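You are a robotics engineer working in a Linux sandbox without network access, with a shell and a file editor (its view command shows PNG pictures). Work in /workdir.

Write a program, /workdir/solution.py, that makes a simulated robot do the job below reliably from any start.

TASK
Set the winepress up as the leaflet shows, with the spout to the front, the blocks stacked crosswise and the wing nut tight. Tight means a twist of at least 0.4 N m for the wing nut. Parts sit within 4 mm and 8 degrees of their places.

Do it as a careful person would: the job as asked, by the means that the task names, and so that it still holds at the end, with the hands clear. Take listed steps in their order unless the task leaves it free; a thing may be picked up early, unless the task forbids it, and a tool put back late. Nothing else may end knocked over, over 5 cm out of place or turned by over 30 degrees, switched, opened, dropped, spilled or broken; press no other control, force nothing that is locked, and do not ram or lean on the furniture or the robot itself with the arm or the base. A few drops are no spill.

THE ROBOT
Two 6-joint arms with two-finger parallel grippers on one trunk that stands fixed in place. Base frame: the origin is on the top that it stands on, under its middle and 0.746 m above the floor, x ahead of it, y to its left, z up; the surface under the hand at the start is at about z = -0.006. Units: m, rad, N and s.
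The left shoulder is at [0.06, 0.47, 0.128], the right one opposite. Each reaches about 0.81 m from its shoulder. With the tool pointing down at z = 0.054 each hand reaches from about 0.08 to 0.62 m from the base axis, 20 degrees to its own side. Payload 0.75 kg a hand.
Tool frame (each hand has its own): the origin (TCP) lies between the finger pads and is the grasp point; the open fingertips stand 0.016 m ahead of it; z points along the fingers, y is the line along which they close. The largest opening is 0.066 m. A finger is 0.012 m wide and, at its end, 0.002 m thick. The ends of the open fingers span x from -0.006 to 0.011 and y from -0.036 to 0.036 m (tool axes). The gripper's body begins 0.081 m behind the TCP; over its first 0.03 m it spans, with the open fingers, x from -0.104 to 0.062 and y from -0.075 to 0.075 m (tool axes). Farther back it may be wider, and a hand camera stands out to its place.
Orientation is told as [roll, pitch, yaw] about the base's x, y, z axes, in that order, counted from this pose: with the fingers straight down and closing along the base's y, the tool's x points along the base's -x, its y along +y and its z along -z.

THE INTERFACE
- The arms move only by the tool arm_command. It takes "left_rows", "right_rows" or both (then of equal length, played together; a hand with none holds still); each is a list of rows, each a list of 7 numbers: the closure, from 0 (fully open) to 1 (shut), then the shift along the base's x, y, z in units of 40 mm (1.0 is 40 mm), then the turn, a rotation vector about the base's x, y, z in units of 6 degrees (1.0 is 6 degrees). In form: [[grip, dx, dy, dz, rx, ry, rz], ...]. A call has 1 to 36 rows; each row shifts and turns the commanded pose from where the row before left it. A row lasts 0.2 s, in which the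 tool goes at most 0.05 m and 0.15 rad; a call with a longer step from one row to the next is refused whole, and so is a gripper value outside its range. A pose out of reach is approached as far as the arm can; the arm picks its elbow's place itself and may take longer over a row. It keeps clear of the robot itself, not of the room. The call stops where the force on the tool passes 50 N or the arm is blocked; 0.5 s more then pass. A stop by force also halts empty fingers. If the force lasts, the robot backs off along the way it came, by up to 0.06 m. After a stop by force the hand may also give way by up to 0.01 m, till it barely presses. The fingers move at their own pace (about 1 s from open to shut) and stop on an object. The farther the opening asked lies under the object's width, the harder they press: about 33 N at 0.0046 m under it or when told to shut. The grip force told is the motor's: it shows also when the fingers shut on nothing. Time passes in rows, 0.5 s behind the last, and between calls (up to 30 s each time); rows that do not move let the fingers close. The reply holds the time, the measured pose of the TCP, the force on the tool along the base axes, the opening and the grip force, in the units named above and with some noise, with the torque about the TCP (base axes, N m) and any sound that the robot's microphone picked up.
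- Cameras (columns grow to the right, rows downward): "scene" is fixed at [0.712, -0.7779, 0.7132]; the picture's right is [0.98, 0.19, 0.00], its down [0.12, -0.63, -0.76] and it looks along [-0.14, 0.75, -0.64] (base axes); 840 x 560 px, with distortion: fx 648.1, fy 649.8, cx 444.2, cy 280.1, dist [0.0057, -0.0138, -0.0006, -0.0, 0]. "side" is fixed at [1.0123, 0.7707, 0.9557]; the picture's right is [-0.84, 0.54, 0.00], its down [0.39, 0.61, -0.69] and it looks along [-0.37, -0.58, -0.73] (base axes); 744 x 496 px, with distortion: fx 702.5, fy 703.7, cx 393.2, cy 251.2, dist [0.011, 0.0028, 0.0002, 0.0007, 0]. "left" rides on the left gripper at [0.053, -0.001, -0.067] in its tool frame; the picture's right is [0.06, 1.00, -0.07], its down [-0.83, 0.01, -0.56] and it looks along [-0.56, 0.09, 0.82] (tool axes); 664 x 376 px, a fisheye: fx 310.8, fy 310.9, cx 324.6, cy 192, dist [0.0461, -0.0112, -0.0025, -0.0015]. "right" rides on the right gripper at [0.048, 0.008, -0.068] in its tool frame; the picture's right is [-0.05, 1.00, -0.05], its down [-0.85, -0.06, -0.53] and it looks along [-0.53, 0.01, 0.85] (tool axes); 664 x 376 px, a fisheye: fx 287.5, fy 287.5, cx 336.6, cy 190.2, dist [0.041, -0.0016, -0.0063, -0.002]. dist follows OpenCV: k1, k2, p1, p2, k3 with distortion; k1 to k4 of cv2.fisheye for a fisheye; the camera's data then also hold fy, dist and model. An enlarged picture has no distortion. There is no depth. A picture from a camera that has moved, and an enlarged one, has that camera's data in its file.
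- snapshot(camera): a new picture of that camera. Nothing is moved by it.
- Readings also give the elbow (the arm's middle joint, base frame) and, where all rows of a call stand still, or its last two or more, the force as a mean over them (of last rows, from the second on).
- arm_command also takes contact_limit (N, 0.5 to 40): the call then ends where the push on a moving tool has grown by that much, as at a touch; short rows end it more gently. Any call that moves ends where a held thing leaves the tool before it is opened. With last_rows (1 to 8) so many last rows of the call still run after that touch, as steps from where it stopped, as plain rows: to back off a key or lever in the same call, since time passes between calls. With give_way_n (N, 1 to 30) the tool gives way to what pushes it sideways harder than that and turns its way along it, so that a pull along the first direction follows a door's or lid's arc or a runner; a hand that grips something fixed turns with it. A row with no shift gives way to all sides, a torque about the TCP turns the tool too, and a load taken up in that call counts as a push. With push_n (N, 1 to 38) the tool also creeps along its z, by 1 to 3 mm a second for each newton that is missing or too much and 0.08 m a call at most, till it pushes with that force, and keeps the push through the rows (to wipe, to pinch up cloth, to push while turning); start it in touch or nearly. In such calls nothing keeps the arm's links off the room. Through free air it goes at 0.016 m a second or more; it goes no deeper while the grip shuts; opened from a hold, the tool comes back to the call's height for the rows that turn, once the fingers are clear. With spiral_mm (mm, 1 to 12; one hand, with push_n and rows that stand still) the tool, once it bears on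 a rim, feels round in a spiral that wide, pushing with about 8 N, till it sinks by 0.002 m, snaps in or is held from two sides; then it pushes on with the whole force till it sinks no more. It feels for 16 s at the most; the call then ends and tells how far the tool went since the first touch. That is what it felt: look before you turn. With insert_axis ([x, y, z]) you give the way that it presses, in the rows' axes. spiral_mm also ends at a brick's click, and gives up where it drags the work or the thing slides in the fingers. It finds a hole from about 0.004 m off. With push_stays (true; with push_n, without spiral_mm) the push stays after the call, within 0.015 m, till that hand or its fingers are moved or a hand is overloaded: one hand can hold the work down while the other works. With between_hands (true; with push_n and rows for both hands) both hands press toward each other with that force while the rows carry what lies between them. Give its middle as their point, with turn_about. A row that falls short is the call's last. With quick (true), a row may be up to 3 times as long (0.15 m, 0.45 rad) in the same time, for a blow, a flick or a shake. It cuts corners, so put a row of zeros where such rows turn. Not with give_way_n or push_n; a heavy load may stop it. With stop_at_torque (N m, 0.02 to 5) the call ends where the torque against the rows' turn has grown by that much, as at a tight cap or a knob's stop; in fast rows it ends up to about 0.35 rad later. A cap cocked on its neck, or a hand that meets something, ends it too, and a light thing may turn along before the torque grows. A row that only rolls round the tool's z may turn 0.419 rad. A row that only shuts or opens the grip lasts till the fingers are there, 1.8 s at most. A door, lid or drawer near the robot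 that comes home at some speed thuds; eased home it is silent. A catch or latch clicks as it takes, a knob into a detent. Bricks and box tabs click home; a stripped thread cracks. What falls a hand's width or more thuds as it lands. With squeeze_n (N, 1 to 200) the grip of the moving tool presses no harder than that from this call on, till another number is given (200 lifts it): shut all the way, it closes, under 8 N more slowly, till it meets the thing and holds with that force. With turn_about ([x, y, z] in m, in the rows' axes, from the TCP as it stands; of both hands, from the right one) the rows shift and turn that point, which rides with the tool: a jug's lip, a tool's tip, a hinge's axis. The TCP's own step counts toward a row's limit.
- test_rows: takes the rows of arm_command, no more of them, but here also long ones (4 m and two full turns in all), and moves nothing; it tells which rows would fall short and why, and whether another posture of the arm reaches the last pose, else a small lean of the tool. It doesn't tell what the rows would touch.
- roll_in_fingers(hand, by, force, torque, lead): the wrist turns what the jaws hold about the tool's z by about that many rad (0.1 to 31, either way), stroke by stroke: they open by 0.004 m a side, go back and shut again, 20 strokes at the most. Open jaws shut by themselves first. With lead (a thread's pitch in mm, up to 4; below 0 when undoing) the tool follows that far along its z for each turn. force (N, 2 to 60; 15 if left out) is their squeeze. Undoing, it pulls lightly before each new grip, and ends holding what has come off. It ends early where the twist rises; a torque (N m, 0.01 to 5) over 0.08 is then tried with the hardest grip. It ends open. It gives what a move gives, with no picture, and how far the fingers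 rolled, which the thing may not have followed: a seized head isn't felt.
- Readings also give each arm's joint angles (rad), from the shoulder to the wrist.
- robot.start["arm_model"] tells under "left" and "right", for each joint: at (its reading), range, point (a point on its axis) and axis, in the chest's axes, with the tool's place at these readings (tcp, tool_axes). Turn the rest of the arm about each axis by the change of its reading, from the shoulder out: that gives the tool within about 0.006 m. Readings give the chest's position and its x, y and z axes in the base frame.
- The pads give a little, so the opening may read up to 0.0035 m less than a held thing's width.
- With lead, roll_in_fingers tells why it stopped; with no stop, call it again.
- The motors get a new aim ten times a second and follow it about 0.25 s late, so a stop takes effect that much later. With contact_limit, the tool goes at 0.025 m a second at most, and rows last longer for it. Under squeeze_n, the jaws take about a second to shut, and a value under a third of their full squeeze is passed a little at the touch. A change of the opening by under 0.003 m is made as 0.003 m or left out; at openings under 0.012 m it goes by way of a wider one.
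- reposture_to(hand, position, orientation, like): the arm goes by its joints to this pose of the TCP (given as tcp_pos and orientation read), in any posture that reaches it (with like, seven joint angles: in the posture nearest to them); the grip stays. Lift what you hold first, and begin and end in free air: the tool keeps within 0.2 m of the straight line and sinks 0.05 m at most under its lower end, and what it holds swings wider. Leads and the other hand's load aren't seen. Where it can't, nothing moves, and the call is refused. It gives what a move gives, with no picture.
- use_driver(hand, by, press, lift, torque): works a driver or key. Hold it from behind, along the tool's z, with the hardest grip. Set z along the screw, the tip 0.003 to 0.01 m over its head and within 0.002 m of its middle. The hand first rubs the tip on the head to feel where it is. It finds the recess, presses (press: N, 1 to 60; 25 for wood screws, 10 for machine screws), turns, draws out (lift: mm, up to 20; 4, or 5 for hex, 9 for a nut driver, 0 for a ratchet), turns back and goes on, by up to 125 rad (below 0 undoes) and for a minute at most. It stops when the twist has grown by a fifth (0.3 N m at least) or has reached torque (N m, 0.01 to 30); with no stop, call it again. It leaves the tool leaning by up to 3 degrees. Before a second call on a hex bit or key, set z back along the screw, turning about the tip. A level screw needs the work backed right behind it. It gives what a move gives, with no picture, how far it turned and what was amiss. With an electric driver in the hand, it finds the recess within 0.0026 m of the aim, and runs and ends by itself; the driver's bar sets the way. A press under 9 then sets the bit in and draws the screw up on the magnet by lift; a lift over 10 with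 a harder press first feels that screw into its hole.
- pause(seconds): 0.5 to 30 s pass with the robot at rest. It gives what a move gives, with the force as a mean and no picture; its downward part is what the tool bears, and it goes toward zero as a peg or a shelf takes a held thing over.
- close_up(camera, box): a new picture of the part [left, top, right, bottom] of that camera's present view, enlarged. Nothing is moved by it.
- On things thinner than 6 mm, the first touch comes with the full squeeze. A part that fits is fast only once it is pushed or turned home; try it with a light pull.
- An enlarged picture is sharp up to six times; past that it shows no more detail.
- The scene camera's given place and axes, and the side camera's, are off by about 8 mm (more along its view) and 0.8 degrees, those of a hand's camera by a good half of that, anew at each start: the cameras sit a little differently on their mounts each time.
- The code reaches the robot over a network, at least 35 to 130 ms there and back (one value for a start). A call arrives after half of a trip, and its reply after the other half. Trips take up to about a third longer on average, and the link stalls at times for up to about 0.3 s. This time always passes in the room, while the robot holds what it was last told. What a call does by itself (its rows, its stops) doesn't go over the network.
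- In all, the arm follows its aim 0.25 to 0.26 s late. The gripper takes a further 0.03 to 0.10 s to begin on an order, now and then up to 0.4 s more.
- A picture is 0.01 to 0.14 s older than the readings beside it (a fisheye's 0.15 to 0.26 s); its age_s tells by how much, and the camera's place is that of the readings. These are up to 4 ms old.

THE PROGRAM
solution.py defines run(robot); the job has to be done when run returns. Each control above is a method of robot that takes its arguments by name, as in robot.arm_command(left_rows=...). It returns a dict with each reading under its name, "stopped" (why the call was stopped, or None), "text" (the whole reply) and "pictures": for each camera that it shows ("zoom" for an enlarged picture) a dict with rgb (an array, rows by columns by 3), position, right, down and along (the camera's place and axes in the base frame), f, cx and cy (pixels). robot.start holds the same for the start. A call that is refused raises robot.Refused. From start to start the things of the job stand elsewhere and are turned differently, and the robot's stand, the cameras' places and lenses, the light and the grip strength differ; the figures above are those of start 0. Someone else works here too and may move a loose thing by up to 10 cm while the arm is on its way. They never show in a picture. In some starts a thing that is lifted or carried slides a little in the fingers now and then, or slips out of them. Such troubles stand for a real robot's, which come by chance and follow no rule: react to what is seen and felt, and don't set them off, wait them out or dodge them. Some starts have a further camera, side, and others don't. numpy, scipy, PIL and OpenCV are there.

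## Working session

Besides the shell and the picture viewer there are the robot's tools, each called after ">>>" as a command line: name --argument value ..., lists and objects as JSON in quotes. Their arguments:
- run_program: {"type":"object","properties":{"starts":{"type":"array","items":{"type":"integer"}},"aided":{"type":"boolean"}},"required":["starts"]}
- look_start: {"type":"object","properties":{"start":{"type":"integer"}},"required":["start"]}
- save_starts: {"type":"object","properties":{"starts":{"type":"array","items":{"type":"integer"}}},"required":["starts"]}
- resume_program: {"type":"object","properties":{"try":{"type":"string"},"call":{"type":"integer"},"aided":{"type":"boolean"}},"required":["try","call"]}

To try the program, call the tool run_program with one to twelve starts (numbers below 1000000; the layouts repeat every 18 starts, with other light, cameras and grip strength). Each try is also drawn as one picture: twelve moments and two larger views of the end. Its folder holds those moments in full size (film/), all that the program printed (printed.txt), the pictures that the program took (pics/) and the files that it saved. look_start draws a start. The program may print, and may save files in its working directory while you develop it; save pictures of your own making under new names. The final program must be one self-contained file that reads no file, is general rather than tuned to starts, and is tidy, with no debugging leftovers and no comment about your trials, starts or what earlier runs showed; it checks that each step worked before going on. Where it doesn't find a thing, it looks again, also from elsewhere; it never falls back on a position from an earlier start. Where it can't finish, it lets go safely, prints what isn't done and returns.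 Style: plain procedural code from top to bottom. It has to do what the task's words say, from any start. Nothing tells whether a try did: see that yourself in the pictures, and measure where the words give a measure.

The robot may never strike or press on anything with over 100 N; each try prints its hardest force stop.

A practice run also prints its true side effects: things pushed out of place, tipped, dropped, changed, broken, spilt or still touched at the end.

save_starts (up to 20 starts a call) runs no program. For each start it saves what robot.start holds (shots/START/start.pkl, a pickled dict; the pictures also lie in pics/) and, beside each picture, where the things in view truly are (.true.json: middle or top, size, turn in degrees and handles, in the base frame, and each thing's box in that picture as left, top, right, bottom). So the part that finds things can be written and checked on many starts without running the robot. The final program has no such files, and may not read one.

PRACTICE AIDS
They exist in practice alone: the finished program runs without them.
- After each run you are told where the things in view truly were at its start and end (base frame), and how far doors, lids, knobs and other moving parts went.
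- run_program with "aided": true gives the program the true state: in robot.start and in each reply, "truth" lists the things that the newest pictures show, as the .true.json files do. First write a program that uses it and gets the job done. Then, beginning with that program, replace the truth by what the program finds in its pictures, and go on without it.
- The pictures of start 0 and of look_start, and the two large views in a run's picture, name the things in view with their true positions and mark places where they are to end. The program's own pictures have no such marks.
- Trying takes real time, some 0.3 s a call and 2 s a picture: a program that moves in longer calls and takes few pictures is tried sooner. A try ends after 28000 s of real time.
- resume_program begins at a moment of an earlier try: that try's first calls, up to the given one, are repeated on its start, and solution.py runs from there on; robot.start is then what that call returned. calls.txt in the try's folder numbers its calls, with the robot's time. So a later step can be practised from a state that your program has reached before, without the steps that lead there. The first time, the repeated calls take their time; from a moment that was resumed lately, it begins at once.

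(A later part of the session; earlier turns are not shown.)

View /workdir/tmp/c.png

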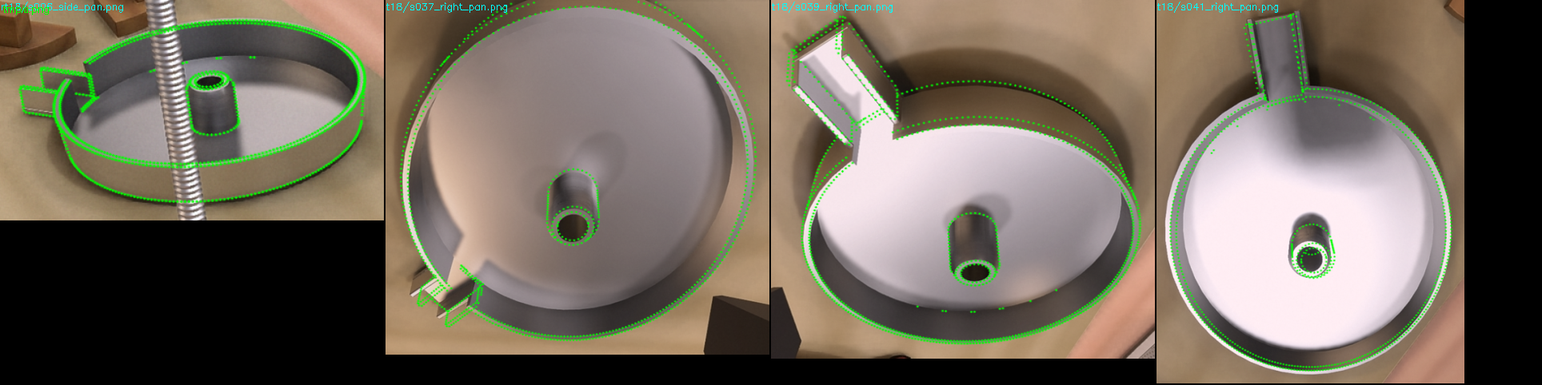

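```bash
cd /workdir
cat > dev/kin.py <<'E'
import sys; sys.path.insert(0,'dev')
from vis0 import *
import geo, json, base
np.set_printoptions(precision=2,suppress=True,linewidth=220)
SHP=dict(stand=geo.stand(R=58.3,z0=28.5,z1=37,rs=5.8,zt=210,rt=3.3,w=16.6,az=19.2,b=82.6,bz=4.5,c=95.5,cz=5.8,d=88.4,dz=19.5,ez=34.6),pan=geo.pan(Ri=75.4,Rb=74.4,Rf=71.8,zf=3,rt=11.8),basket=geo.basket(H=74.6,zp=56.3,rh=13.1,L=75.3,w=6.2,z0=54,z1=72.7),moon=geo.moon(x0=.8,h=9.8,b0=16.7,b1=31.3,bl=33),block=geo.block(H=19.6),plate=geo.plate(z0=5,Rc=38,z1=7.1,rb=14.1,rh=7.1),nut=geo.nut(H=22.2,rh=6.3,w=9.2,az=4.1,b=42.5,cz=16.4,f=30.4))
def scene(start):
    O=[]
    for t in json.load(open(f'shots/{start}/pics/000_scene.true.json'))['things']:
        for k,(name,mid,_) in geo.NAMES.items():
            if t['name']==name and t['tilt']==0:
                R=Rz(np.radians(t['yaw'])); T=frame(t['centre']-R@np.array(mid)*s/1e3,R); T[2,3]=.005; O.append([SHP[k],T,T.copy()])
    return O
s=.929; O=scene(0)
def dark(c):
    g=cv2.GaussianBlur(c['rgb'],(0,0),1).max(2); m=cv2.morphologyEx((g<75).astype(np.uint8),cv2.MORPH_OPEN,np.ones((5,5))); n,l=cv2.connectedComponents(m)
    return cv2.dilate(np.isin(l,[k for k in np.unique(l[-2]) if k]).astype(np.uint8),np.ones((9,9)))
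def samples(c,Tc,pad=0):
    out=[]; cc=dict(c,cx=c['cx']+pad,cy=c['cy']+pad,rgb=np.zeros((376+2*pad,664+2*pad,1)))
    for j,(sh,T,_) in enumerate(O):
        i,sil=visible(sh,inv(Tc)@T,s,cc); k=max(1,len(i)//200); i,sil=i[::k],sil[::k]
        out.append(np.c_[app(T,sh['P'][i]*s),sh['t'][i]@T[:3,:3].T,np.where(sil,1,.4),j+0*i])
    return np.concatenate(out)
def refine(c,Tc,A,sched):
    for W,step,sig in sched:
        Ti=inv(Tc); Q=app(Ti,A[:,:3]); u,n=normals(c,Q,A[:,3:6]@Tc[:3,:3]); r,w0=choose(*search(c,u,n,W,step),np.zeros(len(u)),sig)
        ok=cv2.remap(1-c['dark'],u[None].astype(np.float32),None,0)[0]; w=w0*A[:,6]*ok/sig**2*(owned(u,n,r) if sig<2 else 1)
        G=np.stack([((project(c,Q+1e-5*e)-u)*n).sum(1)/1e-5 for e in np.eye(3)],1)@Ti[:3,:3]
        J=-np.c_[G,np.cross(A[:,:3]-Tc[:3,3],G)]; H=J.T@(J*w[:,None])
        x=np.linalg.solve(H+np.diag([1e5]*3+[1e3]*3),J.T@(w*r)); Tc=frame(Tc[:3,3]+x[:3],rv(x[3:])@Tc[:3,:3])
    return Tc,(w0*A[:,6]*ok).sum(),(A[:,6]*ok).sum(),(G,J,w,r-J@x,H)
V=[]
for fn in sorted(glob.glob('runs/007*/s*_kin.png')):
    c=load(fn); c['dark']=dark(c); A=samples(c,c['T'],30)
    if len(A)<150: continue
    B=A[::max(1,len(A)//300)]; im=feat(c,1.5); gx,gy=cv2.Sobel(im,-1,1,0)/8,cv2.Sobel(im,-1,0,1)/8; a,b,e=(gx*gx-gy*gy).sum(2),2*(gx*gy).sum(2),(gx*gx+gy*gy).sum(2)
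    Om=np.dstack([a,b])/(e+2)[...,None]*(1-c['dark'])[...,None]; Q=app(inv(c['T']),B[:,:3]); u,n=normals(c,Q,B[:,3:6]@c['T'][:3,:3])
    g=np.arange(-.14,.141,.008); D=np.stack(np.meshgrid(g,g,np.arange(-.08,.081,.02)),-1).reshape(-1,3)
    Ju=np.stack([(project(c,Q+1e-5*np.cross(e,Q))-u)/1e-5 for e in np.eye(3)]).reshape(3,-1)
    v=cv2.remap(Om,(u+(D@Ju).reshape(len(D),-1,2)).astype(np.float32),None,0); sc=(v*np.c_[n[:,0]**2-n[:,1]**2,2*n[:,0]*n[:,1]]).sum((1,2))
    best=None
    for k in np.argsort(-sc)[:12:2]:
        q=refine(c,c['T']@frame(R=rv(-D[k])),B,[(6,2,6),(6,2,4),(8,1,3),(8,1,3),(5,1,2),(4,1,1.2)])
        if best is None or q[1]>best[1]: best=q
    A=samples(c,best[0])
    if len(A)<150: continue
    q=refine(c,best[0],A,[(8,1,3),(5,1,2),(5,1,2),(4,1,1.2),(4,1,1.2),(4,1,1)]); V.append([c,q[0]])
for it in range(4):
    N=6*len(O)+6*len(V); H=np.zeros((N,N)); g=np.zeros(N); out=[]
    for k,v in enumerate(V):
        A=samples(*v); v[1],a,b,(G,Jc,w,r,Hc)=refine(*v,A,[(4,1,1.5),(4,1,1.2),(4,1,1)]); J=np.zeros((len(A),N)); J[:,6*len(O)+6*k:][:,:6]=Jc
        for j,o in enumerate(O): m=A[:,7]==j; J[m,6*j:6*j+6]=np.c_[G[m],np.cross(A[m,:3]-o[1][:3,3],G[m])]
        if a/max(b,1)>.55: H+=J.T@(J*w[:,None]); g+=J.T@(w*r)
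        out.append((v[0]['file'],v[0]['d']['name'],v[0]['d']['r'],v[0]['T'],v[1],a/max(b,1),b,Hc))
    for j,o in enumerate(O):
        pw=10/np.array([3e-4,3e-4,1e-4,1e-3,1e-3,6e-3])**2; H[6*j:6*j+6,6*j:6*j+6]+=np.diag(pw); g[6*j:6*j+6]+=pw*np.r_[o[2][:3,3]-o[1][:3,3],lg(o[2][:3,:3]@o[1][:3,:3].T)]
    x=np.linalg.solve(H+np.eye(N),g).reshape(-1,6)
    for o,d in zip(O+V,x): o[1]=frame(o[1][:3,3]+d[:3],rv(d[3:])@o[1][:3,:3])
pickle.dump(out,open('tmp/kin.pkl','wb'))
E
time python3 dev/kin.py; cat > dev/kin2.py <<'E'
import sys; sys.path.insert(0,'dev')
from base import *
from vis0 import frame,inv
np.set_printoptions(precision=1,suppress=True,linewidth=220)
out=pickle.load(open('tmp/kin.pkl','rb'))
for f,h,r,T0,T,q,n,H in out:
    if q<.6 or n<200: continue
    p,R=pose(r,h); E=T@inv(T0)@frame(p,R); j=ik(h,p,R); j2=ik(h,E[:3,3],E[:3,:3])
    print(f[-18:-8],f'{q:.2f} {n:4.0f}',np.round(j,1),'dp',(E[:3,3]-p)*1e3,'dq',None if j2 is None else np.round((j2-j)*1e3).astype(int),'tau',np.sign(tau(r,h)).astype(int))
E
python3 dev/kin2.py
```

```text
s036_right 0.98  830 [ 0.6 -0.2  2.1 -0.4  1.1  1.3] dp [ 7.1 -3.5  1.6] dq [ 12  21 -15 -63  16 -11] tau [ 1 -1  1 -1 -1 -1]
s038_right 0.99 1181 [ 0.8 -0.1  1.9 -0.3  1.1  0.9] dp [ 7.6 -0.8 -0.1] dq [ 12  25 -21 -61  17 -14] tau [ 1  1 -1  1  1  1]
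s040_right 0.95 1262 [ 0.   0.3  1.6  0.6  1.4 -1.8] dp [-3.6  3.6 -4.4] dq [ 31  10 -19 -55  16  -1] tau [-1  1 -1  1  1  1]
s042_right 1.11  629 [ 0.5  0.4  1.2  0.   1.6 -1.6] dp [-1.8  1.5 -3.9] dq [ 31   2  10 -59  -5   2] tau [ 1  1 -1 -1  1  1]
s044_right 1.06 1037 [ 0.3  0.6  1.1  0.5  1.2 -1.1] dp [-0.4  5.4 -4.7] dq [ 27  27 -49 -68  33   8] tau [-1  1 -1  1 -1  1]
s046_right 1.05  938 [ 0.4  0.5  1.2  0.6  1.2 -1.1] dp [-1.1  7.3 -5. ] dq [ 31  33 -59 -70  38  16] tau [ 1 -1  1  1 -1  1]
s048_right 1.14 1047 [ 0.7  0.4  1.2  0.1  1.1 -0.2] dp [ 4.4  4.4 -2.9] dq [ 21  44 -69 -61  50  -3] tau [ 1 -1 -1 -1 -1 -1]
s049_right 0.98  678 [ 0.7  0.4  1.5 -0.7  1.  -1.5] dp [3.1 2.5 1.8] dq [ 11  12  -9 -46   6  -8] tau [ 1  1 -1 -1 -1 -1]
s050_right 0.99  747 [ 0.3  0.2  1.5  0.1  0.6 -2.7] dp [-2.1  3.4 -8.5] dq [ 13   7  14 -27 -10 -24] tau [-1 -1  1  1 -1  1]
s051_right 1.16 1279 [ 0.7  0.6  0.7 -0.4  1.4 -1.4] dp [ 0.7  5.  -0.5] dq [ 25  40 -56 -61  37 -15] tau [ 1  1 -1 -1  1 -1]
s052_right 1.03 1553 [ 0.3  0.1  1.6 -0.1  1.2 -1.6] dp [ 0.1  2.8 -1.2] dq [ 36  10  -4 -68   9   9] tau [-1 -1  1  1 -1 -1]
s053_right 1.04 1060 [ 0.6  0.1  1.5  0.1  1.1 -2.1] dp [-1.   3.5 -5.3] dq [ 31  17 -14 -61  14   2] tau [ 1  1 -1  1 -1  1]
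s054_right 1.03 1786 [ 0.1  0.1  1.5  0.2  1.2 -1.9] dp [-0.9  4.1 -4. ] dq [ 35  10  -8 -63  10   3] tau [-1 -1 -1  1  1  1]
s055_right 1.06 1380 [ 0.4  0.4  1.1  0.1  1.3 -1.6] dp [-0.3  4.6 -4.2] dq [ 30  20 -25 -61  19   0] tau [ 1  1 -1 -1  1  1]
s056_right 1.04  945 [ 0.4  0.4  1.1  0.1  1.6 -1.7] dp [-0.4  2.9 -3.9] dq [ 30  17 -19 -58  17  -3] tau [-1 -1 -1 -1  1  1]
s057_right 1.19  442 [ 0.5  0.5  0.9 -0.   1.6 -0.4] dp [2.9 3.  1.7] dq [ 28  47 -85 -67  64  -4] tau [ 1  1 -1 -1 -1  1]
s058_right 1.22  294 [ 0.5  0.7  0.6 -0.2  1.6  0.3] dp [3.1 3.5 6.1] dq None tau [ 1  1 -1 -1 -1  1]
s059_right 1.00  741 [0.5 0.4 1.1 0.  1.7 0.6] dp [3.9 1.2 0.3] dq [ 27  38 -59 -66  47  -2] tau [-1 -1  1  1  1  1]
s060_right 1.05  506 [0.5 0.5 1.1 0.  1.5 0.3] dp [4.7 0.7 0. ] dq [ 21  45 -76 -63  61  -7] tau [ 1  1 -1  1 -1  1]
s061_right 1.25  674 [0.1 0.4 1.2 0.2 1.4 0.1] dp [ 0.4 -2.4  5.9] dq [ 24  28 -73 -74  76  11] tau [-1 -1  1  1 -1  1]
s062_right 1.09  997 [0.3 0.3 1.2 0.2 1.5 0.4] dp [ 3.2  1.8 -1.4] dq [ 29  36 -60 -68  45   3] tau [ 1 -1 -1  1  1  1]
s063_right 1.08  300 [0.3 0.5 1.  0.1 1.5 1. ] dp [ 2.8 -2.4 -3.4] dq [ 15  27 -39 -57  32 -12] tau [ 1  1 -1 -1 -1  1]
s064_right 1.01  320 [ 0.4  0.3  1.2 -0.4  1.3  2.5] dp [-2.1 -3.7  2.3] dq [ 15 -12  23 -60  -3   2] tau [ 1 -1  1 -1 -1 -1]
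s065_right 1.07  266 [0.  0.3 1.6 0.7 0.8 0.9] dp [-5.5  0.9 -3.6] dq [  1 -12  31  14 -12 -85] tau [-1 -1  1  1 -1  1]
s066_right 0.98  580 [0.3 0.5 0.9 0.5 1.2 1.4] dp [-0.8  2.4 -8.8] dq [ 22  17 -20 -64  18 -11] tau [ 1  1 -1  1  1  1]
s067_right 1.07  547 [0.4 0.5 0.9 0.1 1.6 1.8] dp [-1.4 -2.8 -5.3] dq [ 20  -1  13 -63   1 -12] tau [ 1 -1 -1 -1  1  1]
s068_right 1.02 1025 [ 0.6  0.3  1.4 -0.6  1.2 -2.4] dp [0.7 0.5 1.1] dq [ 17   7   3 -54   8  -5] tau [ 1 -1  1 -1 -1 -1]
/s069_left 1.13  745 [-0.4  0.4  1.2 -0.6  1.2 -1.7] dp [-5.6 -0.1  7.8] dq [ -7 -43  49   0 -39   8] tau [-1  1 -1 -1 -1 -1]
/s070_left 1.14  621 [-0.5  0.3  1.1  0.   1.5 -2.4] dp [-4.9 -5.2  6.6] dq [-19 -32  30  12 -31 -13] tau [-1 -1 -1  1  1 -1]
/s071_left 1.23  357 [-0.2  0.2  1.5 -0.1  1.3 -1.3] dp [-4.9 -2.9 10.2] dq [-14 -31  10  10  -1 -17] tau [ 1 -1  1 -1 -1  1]
/s072_left 1.12  564 [-0.4  0.4  1.   0.   1.6 -1.8] dp [-4.  -5.7  7.5] dq [-18 -22  13  12 -14 -12] tau [-1  1 -1  1  1 -1]
/s073_left 1.16  248 [-0.4  0.3  1.3  0.2  1.5 -2.3] dp [-3.2 -6.4  7.7] dq [-21 -24  13  13 -15 -15] tau [ 1 -1  1  1 -1 -1]
/s074_left 1.15 1091 [-0.3  0.4  1.1 -0.1  1.5 -0.6] dp [-6.6  0.3  8.5] dq [ -4 -42  39   2 -22  -1] tau [ 1  1 -1 -1  1  1]
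/s075_left 1.13  443 [-0.5  0.6  0.7 -0.1  1.4 -0.8] dp [-6.4  0.   7.4] dq [ -4 -54  76  -5 -45   2] tau [-1  1 -1  1 -1 -1]
/s076_left 1.09  987 [-0.6  0.2  1.5  0.1  1.3 -0.9] dp [-6.9 -2.   6.8] dq [-12 -43  40   0 -32 -11] tau [-1 -1  1  1  1 -1]
/s077_left 1.23  291 [-0.2  0.5  1.   0.   1.6 -1. ] dp [-4.1 -1.6  8.1] dq [ -6 -31  25   3 -13  -3] tau [ 1  1 -1  1  1 -1]
/s078_left 1.15  685 [-0.5  0.3  1.2  0.2  1.4 -1. ] dp [-1.1 -1.8  9.9] dq [  5  -1 -35 -24  33  25] tau [-1 -1  1  1 -1 -1]
/s079_left 1.10 1185 [-0.6  0.4  1.   0.1  1.6 -0.5] dp [-8.4 -0.   6.6] dq [-10 -53  62   1 -40 -12] tau [-1  1 -1 -1  1  1]
/s080_left 1.15 1039 [-0.1  0.1  1.6 -0.2  1.1  1.1] dp [-4.4  6.7  7.4] dq [ 13 -36  25   1 -13  15] tau [ 1 -1  1 -1 -1  1]
/s081_left 1.21  862 [-0.4  0.5  0.9  0.3  1.5 -0.1] dp [-7.9  1.6  8.3] dq [ -3 -57  68   2 -39  -5] tau [-1  1 -1  1  1  1]
/s082_left 1.03  930 [-0.5  0.5  1.1  0.1  1.2  0.6] dp [-4.9  1.9  8.2] dq [ -2 -43  50   6 -34   0] tau [-1  1  1 -1 -1 -1]
/s083_left 1.04 1650 [-0.5  0.1  1.4  0.   1.2  1.1] dp [-3.3  1.6  9. ] dq [ -4 -28  12   8  -8  -1] tau [ 1 -1  1 -1 -1  1]
/s084_left 1.05 1020 [-0.2  0.1  1.7 -0.6  1.   2.5] dp [-0.3  4.3  8.7] dq [  4 -25   5  14  -9  -3] tau [ 1 -1  1 -1 -1 -1]
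/s085_left 1.04 1098 [-0.7  0.5  0.8  0.3  1.5  0.9] dp [-4.3 -0.6  8.6] dq [ -9 -31  29   9 -18  -7] tau [-1  1 -1  1  1 -1]
/s086_left 1.03 1557 [-0.4  0.3  1.3 -0.3  1.2  2.6] dp [ 0.6 -1.1  9. ] dq [ -6 -13  -8  13  -5  -7] tau [ 1 -1  1  1 -1  1]
/s087_left 1.12  843 [-0.2  0.1  1.8 -0.   0.7  2.3] dp [-2.1  2.5 11.1] dq [  1 -30  11  12  -8  -2] tau [ 1 -1  1 -1 -1 -1]
/s088_left 1.03  897 [-0.5  0.3  1.3  0.   1.4  2.2] dp [ 0.6 -2.   7.8] dq [ -8 -14  -3  11  -7  -4] tau [-1  1 -1  1  1 -1]
/s089_left 1.07  729 [-0.5  0.1  1.8  0.7  0.9  1.6] dp [-2.8 -2.7  9.8] dq [ -8 -23   1   0   1   7] tau [ 1 -1  1  1 -1  1]
/s091_left 1.00 1590 [-0.4  0.   1.7 -0.3  1.1  0.9] dp [-3.3  4.   5.3] dq [  3 -34  28   2 -21   7] tau [-1 -1  1 -1 -1 -1]
/s093_left 1.04 1070 [-0.5  0.3  1.2 -0.2  1.6  1.4] dp [-0.6  1.   5.5] dq [ -2 -23  16   8 -19   3] tau [-1  1 -1  1  1  1]
/s095_left 0.75 1754 [ 0.1  0.2  1.8 -0.6  0.8  1.2] dp [-6.5 10.3  4.9] dq [ 24 -33  31  -4 -10  30] tau [ 1 -1  1 -1 -1 -1]
/s099_left 1.08 1204 [-0.2  0.3  1.6 -0.1  0.9  0.1] dp [-6.5  4.4  6.5] dq [  7 -43  48  -5 -31  14] tau [ 1  1 -1 -1 -1 -1]
real	0m18.746s
user	0m31.472s
sys	0m1.622s
```

```bash
cd /workdir; cat > dev/kin3.py <<'E'
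import sys; sys.path.insert(0,'dev')
from base import *
from vis0 import frame,inv
from scipy.optimize import least_squares
np.set_printoptions(precision=1,suppress=True,linewidth=220)
out=pickle.load(open(sys.argv[1] if len(sys.argv)>1 else 'tmp/kin.pkl','rb'))
def grav(h,q):
    def U(q):
        p,R=fk(h,q); w=p-HAND*R[:,2]; e=SH[h][2]+UP*np.cos(q[1]+BEND)
        return 9.81*(.79*.69*e+.32*(e+.35*(w[2]-e))+.41*(e+.84*(w[2]-e))+.115*(w[2]+.047*R[2,2])+.42*(w[2]+.094*R[2,2]-.034*R[2,0])+.17*(w[2]+.14*R[2,2]))
    return np.array([-(U(q+1e-5*e)-U(q))/1e-5 for e in np.eye(6)])
for h in SH:
    D=[(ik(h,*pose(r,h)),inv(frame(*pose(r,h)))@T0,T,np.linalg.cholesky(np.linalg.inv(np.linalg.inv(H/8)+np.diag([2e-4**2]*3+[1e-3**2]*3))).T,tau(r,h)) for f,hh,r,T0,T,q,n,H in out if hh==h and q>.9 and n>400 and 's050' not in f and 's078' not in f]
    G=[grav(h,d[0]) for d in D]
    for use in ('om','omb','omg','oms','omt','omgb','omgsb','omgsbt'):
        sd=np.concatenate([np.array(v)*(k in use) for k,v in (('o',[.04]*6),('m',[.004]*3+[.01]*3),('g',[0,.01,.01,.05,.05,.1]),('s',[0,0,0,.01,0,.01]),('b',[.003]*3+[.01]*3),('t',[.005]*6))])
        def res(z,raw=False):
            x=z*sd; R=[]
            for (q,M,T,L,t),g in zip(D,G):
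                P=frame(SH[h]+x[24:27],rv(x[27:30]))@frame(-SH[h])@frame(*fk(h,q+x[:6]+x[12:18]*g+x[18:24]*np.tanh(g/.02)+x[30:]*np.clip(t/[.3,2,1.5,.1,.4,.04],-1,1)))@frame(M[:3,3]+x[6:9],rv(x[9:12])@M[:3,:3])
                e=np.r_[P[:3,3]-T[:3,3],lg(P[:3,:3]@T[:3,:3].T)]; R.append(e if raw else L@e)
            return np.array(R) if raw else np.r_[np.concatenate(R),z]
        s=least_squares(res,np.zeros(36),loss='soft_l1'); x=s.x*sd*1e3
        print(h,use,len(D),'cost %.1f'%s.cost,'rms',np.sqrt((res(s.x,1)**2).mean(0))*1e3,*[f'\n      {k}{x[6*i:6*i+6]}' for i,k in enumerate('omgsbt') if k in use and use in('om','omgsbt')])
E
python3 dev/kin3.py
```

```text
left om 20 cost 166.9 rms [1.9 1.5 1.3 3.1 6.5 2. ] 
      o[ -5.1 -20.7  19.8   3.3 -22.7  -0.1] 
      m[ 3.2  1.8 -4.   3.6  2.7 -0.9]
left omb 20 cost 56.6 rms [1.2 0.9 0.9 2.7 4.2 1.9]
left omg 20 cost 134.3 rms [1.7 1.7 0.8 3.8 5.4 2.1]
left oms 20 cost 164.5 rms [1.8 1.6 1.4 3.4 6.1 1.9]
left omt 20 cost 140.0 rms [1.6 1.3 1.1 3.  5.8 2.4]
left omgb 20 cost 54.9 rms [1.2 0.9 0.8 2.8 4.3 1.9]
left omgsb 20 cost 54.6 rms [1.3 0.9 0.8 2.8 4.3 1.9]
left omgsbt 20 cost 49.6 rms [1.2 0.8 0.8 2.8 4.2 1.9] 
      o[  2.8   9.4 -23.5   3.9 -19.9   5.9] 
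      m[ 3.1  2.1 -3.9  5.1  2.3 -0.2] 
      g[-0.  -0.1  3.4 -2.  -8.  50.4] 
      s[ 0.  -0.   0.   0.7 -0.  -2.1] 
      b[-9.9 -0.4  0.1 -2.1 -6.1  0.2] 
      t[ 0.8 -0.3 -0.5  0.5 -1.   0.7]
right om 22 cost 155.4 rms [1.4 2.4 3.  8.3 4.9 3.5] 
      o[ 18.8  12.1 -18.6 -54.   23.  -11.3] 
      m[-4.7 -0.8  2.5  1.7  4.7 -0.6]
right omb 22 cost 87.4 rms [1.  1.6 2.7 6.  5.1 2.9]
right omg 22 cost 135.6 rms [1.7 2.3 2.8 8.3 6.2 2.8]
right oms 22 cost 152.1 rms [1.5 2.4 3.  8.7 5.1 2.8]
right omt 22 cost 149.9 rms [1.4 2.2 3.  8.2 4.7 3.4]
right omgb 22 cost 83.3 rms [1.  1.6 2.6 6.3 5.1 2.9]
right omgsb 22 cost 82.8 rms [1.  1.6 2.6 6.3 5.1 2.8]
right omgsbt 22 cost 81.6 rms [1.  1.6 2.6 6.4 5.  2.8] 
      o[ 14.2   4.4  10.5 -50.7  21.5 -14.2] 
      m[-3.5 -0.6  3.   2.2  0.7 -0.7] 
      g[ -0.   -0.   -4.5   4.9   4.6 -17.5] 
      s[ 0.  -0.  -0.  -0.3 -0.   1.6] 
      b[ 2.4  3.  -0.  -5.  -4.7  0.8] 
      t[ 0.3  0.1 -0.   0.2 -0.3  0.6]
```

```bash
cd /workdir; cat > dev/kin4.py <<'E'
exec(open('dev/kin3.py').read().split('for h in SH:')[0])
def sk(v): return np.cross(np.eye(3),v)
def cols(h,q,M,t):
    p,R=fk(h,q); c=p+R@M[:3,3]; J=jac(h,q); g=grav(h,q); Z=np.zeros((3,3))
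    A=np.eye(6); A[:3,3:]=-sk(c-p)
    F0=Rz(q[0]); F1=F0@Ry(q[1]); F2=F0@Ry(q[1]+q[2]-np.pi/2); F3=F2@Rx(q[3]); F4=F3@Ry(q[4])
    d=p-[.5,np.sign(SH[h][1])*.27,.2]
    C=dict(o=A@J*.04,m=np.block([[R*.004,Z],[Z,R*.01]]),P=np.r_[J[:3],0*J[:3]]*.04,O=A@np.r_[0*J[:3],J[3:]]*.04,
      g=A@J*g*[0,.01,.01,.05,.05,.1],W=A@np.r_[Z,np.eye(3)]*.05,T=A@np.r_[Z,R]*.05,p=np.r_[np.eye(3),Z]*.005,
      l=np.hstack([np.r_[F,Z] for F in (F0,F1,F2,F3,F4)])*.003,r=np.hstack([A@np.r_[Z,F] for F in (F0,F1,F2,F3,F4)])*.01,
      L=np.hstack([np.r_[np.eye(3)*x,Z] for x in d])*.03,K=np.hstack([A@np.r_[Z,np.eye(3)*x] for x in d])*.1,
      k=A@J*(q-[np.sign(-SH[h][1])*.4,.3,1.2,0,1.3,0])*.03,e=np.hstack([A@J*np.sin(q),A@J*np.cos(q)])*.02,E=np.hstack([A@J*np.sin(2*q),A@J*np.cos(2*q)])*.01,t=A@J*np.clip(t/[.3,2,1.5,.1,.4,.04],-1,1)*.005,s=A@J*np.tanh(g/.02)*.01)
    return C
for h in SH:
    D=[(cols(h,ik(h,*pose(r,h)),inv(frame(*pose(r,h)))@T0,tau(r,h)),np.r_[T[:3,3]-T0[:3,3],lg(T[:3,:3]@T0[:3,:3].T)],np.linalg.cholesky(np.linalg.inv(np.linalg.inv(H/8)+np.diag([2e-4**2]*3+[1e-3**2]*3))).T) for f,hh,r,T0,T,q,n,H in out if hh==h and q>.9 and n>400 and 's050' not in f and 's078' not in f]
    def ev(use):
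        A=np.vstack([L@np.hstack([C[k] for k in use]) for C,e,L in D]); b=np.concatenate([L@e for C,e,L in D]); N=A.T@A+np.eye(A.shape[1]); x=np.linalg.solve(N,A.T@b)
        E=np.array([e-np.hstack([C[k] for k in use])@x for C,e,L in D])
        return ((A@x-b)**2).sum()+x@x+np.linalg.slogdet(N)[1],((A@x-b)**2).sum(),np.sqrt((E**2).mean(0))*1e3,x
    for use in ('mo','mOP','mWp'):
        for i in range(4):
            a=ev(use); print(h,use,'%.0f %.0f'%a[:2],a[2],end='   next: ')
            c=sorted((ev(use+k)[0],k) for k in D[0][0] if k not in use); print([(k,int(v)) for v,k in c[:4]]); use+=c[0][1]
        if use[:2]=='mo': print(a[3])
E
python3 dev/kin4.py
```

```text
left mo 948 851 [2.1 1.4 1.3 3.2 7.1 2.4]   next: [('p', 281), ('L', 466), ('e', 487), ('E', 493)]
left mop 281 167 [1.2 0.9 0.9 2.8 4.  2. ]   next: [('l', 252), ('L', 256), ('k', 269), ('e', 274)]
left mopl 253 108 [1.  0.8 0.8 2.8 3.7 1.8]   next: [('T', 259), ('W', 263), ('s', 267), ('r', 267)]
left moplT 260 108 [1.  0.8 0.8 2.8 3.7 1.8]   next: [('W', 270), ('s', 274), ('O', 274), ('r', 274)]
[ 0.8  0.4 -0.5 -0.   0.1 -0.   0.   0.  -0.3  0.1 -0.5  0.  -2.7  0.1 -0.2  0.5  0.1 -0.1  0.2  0.1  0.7  0.2  0.1 -0.   0.2  0.  -0.  -0.4  0.  -0.1  0.1  0.   0.1]
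left mOP 695 571 [1.3 1.3 1.2 2.7 3.8 1.8]   next: [('p', 288), ('L', 348), ('E', 401), ('e', 407)]
left mOPp 289 149 [1.1 0.9 0.9 2.8 4.  1.9]   next: [('l', 267), ('L', 272), ('k', 287), ('e', 293)]
left mOPpl 267 106 [1.  0.7 0.8 2.8 3.7 1.8]   next: [('o', 272), ('W', 273), ('T', 274), ('r', 275)]
left mOPplo 272 106 [1.  0.7 0.8 2.8 3.7 1.8]   next: [('W', 278), ('T', 279), ('r', 280), ('s', 286)]
left mWp 1063 966 [1.3 1.2 1.3 4.9 4.1 5.5]   next: [('e', 284), ('o', 296), ('E', 361), ('O', 576)]
left mWpe 284 120 [1.  0.8 0.9 2.7 3.8 1.6]   next: [('l', 280), ('L', 286), ('o', 287), ('K', 289)]
left mWpel 281 90 [1.  0.7 0.8 2.7 3.7 1.3]   next: [('T', 290), ('o', 291), ('P', 292), ('r', 292)]
left mWpelT 290 90 [1.  0.7 0.8 2.7 3.7 1.3]   next: [('o', 298), ('O', 300), ('r', 301), ('P', 301)]
right mo 755 656 [1.4 2.2 3.1 7.5 5.3 3.4]   next: [('p', 527), ('l', 534), ('L', 580), ('r', 580)]
right mop 527 413 [1.3 1.7 2.8 6.1 5.2 2.9]   next: [('L', 492), ('l', 512), ('W', 515), ('O', 523)]
right mopL 492 327 [1.3 1.4 2.5 5.6 5.1 2.8]   next: [('l', 471), ('r', 481), ('e', 481), ('P', 481)]
right mopLl 472 284 [1.2 1.2 2.5 5.1 5.2 2.7]   next: [('r', 468), ('O', 473), ('P', 474), ('e', 474)]
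[-0.9  0.   0.4  0.3  0.1 -0.1  0.5  0.2 -0.3 -1.5  0.6 -0.2  0.8 -0.2 -0.  -0.1 -0.2  0.4  0.3  0.1 -0.1 -0.1  0.5 -0.   0.4  0.3 -0.   0.2  0.3  0.4 -0.   0.3 -0.5 -0.   0.2  0.4  0.3  0.2 -0.9]
right mOP 587 458 [1.2 1.7 2.9 5.9 5.  2.8]   next: [('l', 501), ('L', 509), ('p', 525), ('E', 563)]
right mOPl 502 340 [1.3 1.3 2.7 5.3 5.2 2.7]   next: [('L', 475), ('p', 495), ('e', 505), ('o', 505)]
right mOPlL 475 275 [1.2 1.1 2.5 5.  5.3 2.7]   next: [('p', 475), ('r', 475), ('o', 478), ('e', 478)]
right mOPlLp 475 273 [1.2 1.1 2.5 5.  5.3 2.7]   next: [('r', 475), ('o', 477), ('e', 478), ('E', 481)]
right mWp 4207 4102 [ 2.2  1.7  4.1  8.3 13.   9.3]   next: [('o', 515), ('e', 743), ('r', 1989), ('l', 2004)]
right mWpo 515 379 [1.  1.6 2.8 5.6 5.1 2.9]   next: [('L', 486), ('l', 516), ('r', 518), ('g', 519)]
right mWpoL 486 304 [1.1 1.3 2.5 5.2 5.1 2.9]   next: [('r', 473), ('l', 483), ('E', 483), ('e', 484)]
right mWpoLr 473 262 [1.  1.2 2.6 4.7 5.5 2.5]   next: [('l', 467), ('g', 473), ('e', 479), ('O', 480)]
```

```bash
cd /workdir && ls && ls dev tmp runs | head -100 && cat dev/base.py
```

```text
dev
mont.py
pics
runs
shots
solution.py
start0
tmp
dev:
base.py
e1.py
e2.py
e3.py
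geo.py
kin.py
kin2.py
kin3.py
kin4.py
vis0.py

runs:
002_start0
004_start0
005_start0
006_start36
007_start18

tmp:
a.png
b.png
c.png
kin.pkl
sc0.png
sc1.png
sc2.png
import time, pickle
import numpy as np, cv2
from scipy.spatial.transform import Rotation as Rot
DOWN=np.diag([-1.,1,-1])
SH={'left':np.array([.06,.47,.128]),'right':np.array([.06,-.47,.128])}
def rv(v): return Rot.from_rotvec(np.asarray(v,float)).as_matrix()
def lg(R): return Rot.from_matrix(R).as_rotvec()
def tool(az,tilt,flip=False):
    R=rv([0,0,np.radians(az)])@rv([0,-np.radians(tilt),0])@DOWN
    return R@rv([0,0,np.pi]) if flip else R
def pose(r,h):
    return np.array(r[h+'_tcp_pos']), Rot.from_euler('xyz',r[h+'_orientation']).as_matrix()@DOWN
S={}
def init(robot):
    S.update(robot=robot,r=robot.start,n=0,log=[],t=time.time())
    for h in SH: S[h]=pose(robot.start,h); S[h+'g']=0. if robot.start[h+'_grasp_force']<3 else 1.
    for h in SH:
        if S[h+'g']==0: S[h+'g']=float(np.clip(1-robot.start[h+'_finger_gap']/.066,0,1))
def rows(h,rr,**kw):
    r=S['robot'].arm_command(**{h+'_rows':[[float(x) for x in a] for a in rr]},**kw); S['r']=r
    if r['stopped']: print('STOPPED',r['stopped'])
    return r
def go(h,p=None,R=None,g=None,v=.03,w=.12,still=0,**kw):
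    p0,R0=S[h]; p=p0 if p is None else np.array(p,float); R=R0 if R is None else R
    if g is not None: S[h+'g']=g
    d=p-p0; a=lg(R@R0.T); n=int(max(1,np.ceil(np.linalg.norm(d)/v),np.ceil(np.linalg.norm(a)/w)))
    rr=[[S[h+'g'],*(d/n/.04),*(a/n/np.radians(6))]]*n+[[S[h+'g'],0,0,0,0,0,0]]*still
    for i in range(0,len(rr),36):
        r=rows(h,rr[i:i+36],**kw)
        if r['stopped']: S[h]=pose(r,h); return r
    S[h]=(p,R); return r
def show(tag,h):
    r=S['r']; p,R=pose(r,h)
    print(f"{tag:10s} t{r['time']:6.1f} p",np.round(p*1e3,1),'err',np.round((p-S[h][0])*1e3,1),np.round(np.degrees(lg(R@S[h][1].T)),1),'F',r[h+'_ft_force'],r[h+'_torque'],'gap',r[h+'_finger_gap'],r[h+'_grasp_force'],r.get('sound',''))
def shot(cam,box=None,tag=''):
    rb=S['robot']
    r=rb.snapshot(camera=cam) if box is None else rb.close_up(camera=cam,box=[int(round(b)) for b in box])
    p=dict(list(r['pictures'].values())[0]); S['n']+=1
    name=f"s{S['n']:03d}_{cam}_{tag}"
    cv2.imwrite(name+'.png',p['rgb'][...,::-1])
    pickle.dump(dict(cam={k:v for k,v in p.items() if k!='rgb'},name=cam,box=box,truth=r.get('truth'),r={k:v for k,v in S['r'].items() if k not in('pictures','truth','text')}),open(name+'.pkl','wb'))
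    if r.get('truth'): S['truth']=r['truth']
    return p
def proj(c,P):
    Q=(np.atleast_2d(P)-c['position'])@np.array([c['right'],c['down'],c['along']]).T
    if c.get('model')=='fisheye':
        rr=np.hypot(Q[:,0],Q[:,1]); th=np.arctan2(rr,Q[:,2]); k=c['dist']; t2=th*th
        s=th*(1+t2*(k[0]+t2*(k[1]+t2*(k[2]+t2*k[3]))))/np.maximum(rr,1e-9); xy=Q[:,:2]*s[:,None]
    else:
        xy=Q[:,:2]/Q[:,2:]
        if 'dist' in c:
            k=c['dist']; r2=(xy**2).sum(1,keepdims=True); xy=xy*(1+r2*(k[0]+r2*(k[1]+r2*k[4])))
    return xy*[c['f'],c.get('fy',c['f'])]+[c['cx'],c['cy']]
def zoom_fixed(cam,P,rad,tag=''):
    c=S['cams'][cam]; u=proj(c,np.array(P))[0]; k=max(rad*c['f']/np.linalg.norm(np.array(P)-c['position']),20)
    H,W=c['rgb'].shape[:2]
    b=[max(0,u[0]-k),max(0,u[1]-k),min(W,u[0]+k),min(H,u[1]+k)]
    if b[2]-b[0]<15 or b[3]-b[1]<15: return
    return shot(cam,b,tag)
UP=np.hypot(.3,.05955); BEND=np.arctan2(.05955,.3); FORE=.3; HAND=.19974
CT=np.array([[0,0,1.],[0,1,0],[-1,0,0]])
SG={'right':np.ones(6),'left':np.array([-1,1,1,-1,1,-1.])}
LO=np.array([-3.054,-1.815,.035,-3.054,-1.832,-3.054]); HI=np.array([3.054,1.2217,3.1067,3.054,2.199,3.054])
def Rx(a): return rv([a,0,0])
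def Ry(a): return rv([0,a,0])
def Rz(a): return rv([0,0,a])
def fk(h,q):
    A=Rz(q[0]); e=SH[h]+A@[UP*np.sin(q[1]+BEND),0,UP*np.cos(q[1]+BEND)]
    F=A@Ry(q[1]+q[2]-np.pi/2); w=e+FORE*F[:,0]
    R=F@Rx(q[3])@Ry(q[4])@Rx(q[5])@CT
    return w+HAND*R[:,2],R
def ik(h,p,R,near=None):
    w=p-HAND*R[:,2]-SH[h]; q0=np.arctan2(w[1],w[0]); r=np.hypot(w[0],w[1]); d=np.hypot(r,w[2])
    if d>UP+FORE: return None
    el=np.arctan2(w[2],r); a=np.arccos((UP**2+d*d-FORE**2)/(2*UP*d)); b=np.arccos((FORE**2+d*d-UP**2)/(2*FORE*d))
    q1=np.pi/2-el-a-BEND; q2=np.pi/2-(el-b)-q1
    M=(Rz(q0)@Ry(q1+q2-np.pi/2)).T@R@CT.T
    q4=np.arccos(np.clip(M[0,0],-1,1)); q3=np.arctan2(M[1,0],-M[2,0]); q5=np.arctan2(M[0,1],M[0,2])
    q=np.array([q0,q1,q2,q3,q4,q5])
    if near is not None:
        o=q+[0,0,0,np.pi,-2*q4,np.pi]; o=(o+np.pi)%(2*np.pi)-np.pi
        if np.abs(o-near).sum()<np.abs(q-near).sum(): q=o
    return q
def joints(r,h): return np.delete(r[h+'_joint angles'],2)*SG[h]
def goj(h,p,R,g=None):
    qa=ik(h,*S[h],joints(S['r'],h)); qb=ik(h,np.array(p,float),R)
    if qb is None or (qb<LO).any() or (qb>HI).any() or qb[4]>1.9: print('no reach',p,qb); return False
    if g is not None: S[h+'g']=g
    n=int(np.ceil(max(np.abs(qb-qa)[:3].sum()/.06,np.abs(qb-qa).sum()/.14)))+1
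    rr=[];pp,RR=S[h]
    for i in range(1,n+1):
        a,B=fk(h,qa+(qb-qa)*i/n); rr.append([S[h+'g'],*((a-pp)/.04),*(lg(B@RR.T)/np.radians(6))]); pp,RR=a,B
    rr+=[[S[h+'g'],0,0,0,0,0,0]]*3
    for i in range(0,len(rr),36):
        r=rows(h,rr[i:i+36])
        if r['stopped']: S[h]=pose(r,h); return False
    S[h]=(pp,RR); return True
def mount(h):
    c=S['cams'][h]; p,R=pose(S['robot'].start,h)
    return R.T@(c['position']-p),R.T@np.array([c['right'],c['down'],c['along']]).T
def handcam(h):
    c=dict(S['cams'][h]); t,M=mount(h); p,R=pose(S['r'],h); c['position']=p+R@t; c['right'],c['down'],c['along']=(R@M).T
    return c
def things(name): return [t for t in S['truth'] if t['name']==name]
def view(h,P,az,tilt,flip,dist,tag,k=110,up=.4):
    R=tool(az,tilt,flip); t,M=mount(h)
    d=R@M@np.array([0,-np.sin(up),np.cos(up)])
    p=np.array(P)-d*dist-R@t
    if not goj(h,p,R): return
    u=proj(handcam(h),np.array(P))[0]
    shot(h,[u[0]-k,max(0,u[1]-k*.55),u[0]+k,u[1]+k*.55],tag)
    shot(h,None,'kin')
def jac(h,q):
    p,R=fk(h,q); J=np.zeros((6,6))
    for j in range(6):
        a,B=fk(h,q+1e-6*np.eye(6)[j]); J[:,j]=np.r_[a-p,lg(B@R.T)]/1e-6
    return J
def tau(r,h):
    F=np.array(r.get(h+'_mean force',r[h+'_ft_force'])); R=pose(r,h)[1]
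    return -jac(h,joints(r,h)).T@np.r_[F,r[h+'_torque']+np.cross(-HAND*R[:,2],F)]
```

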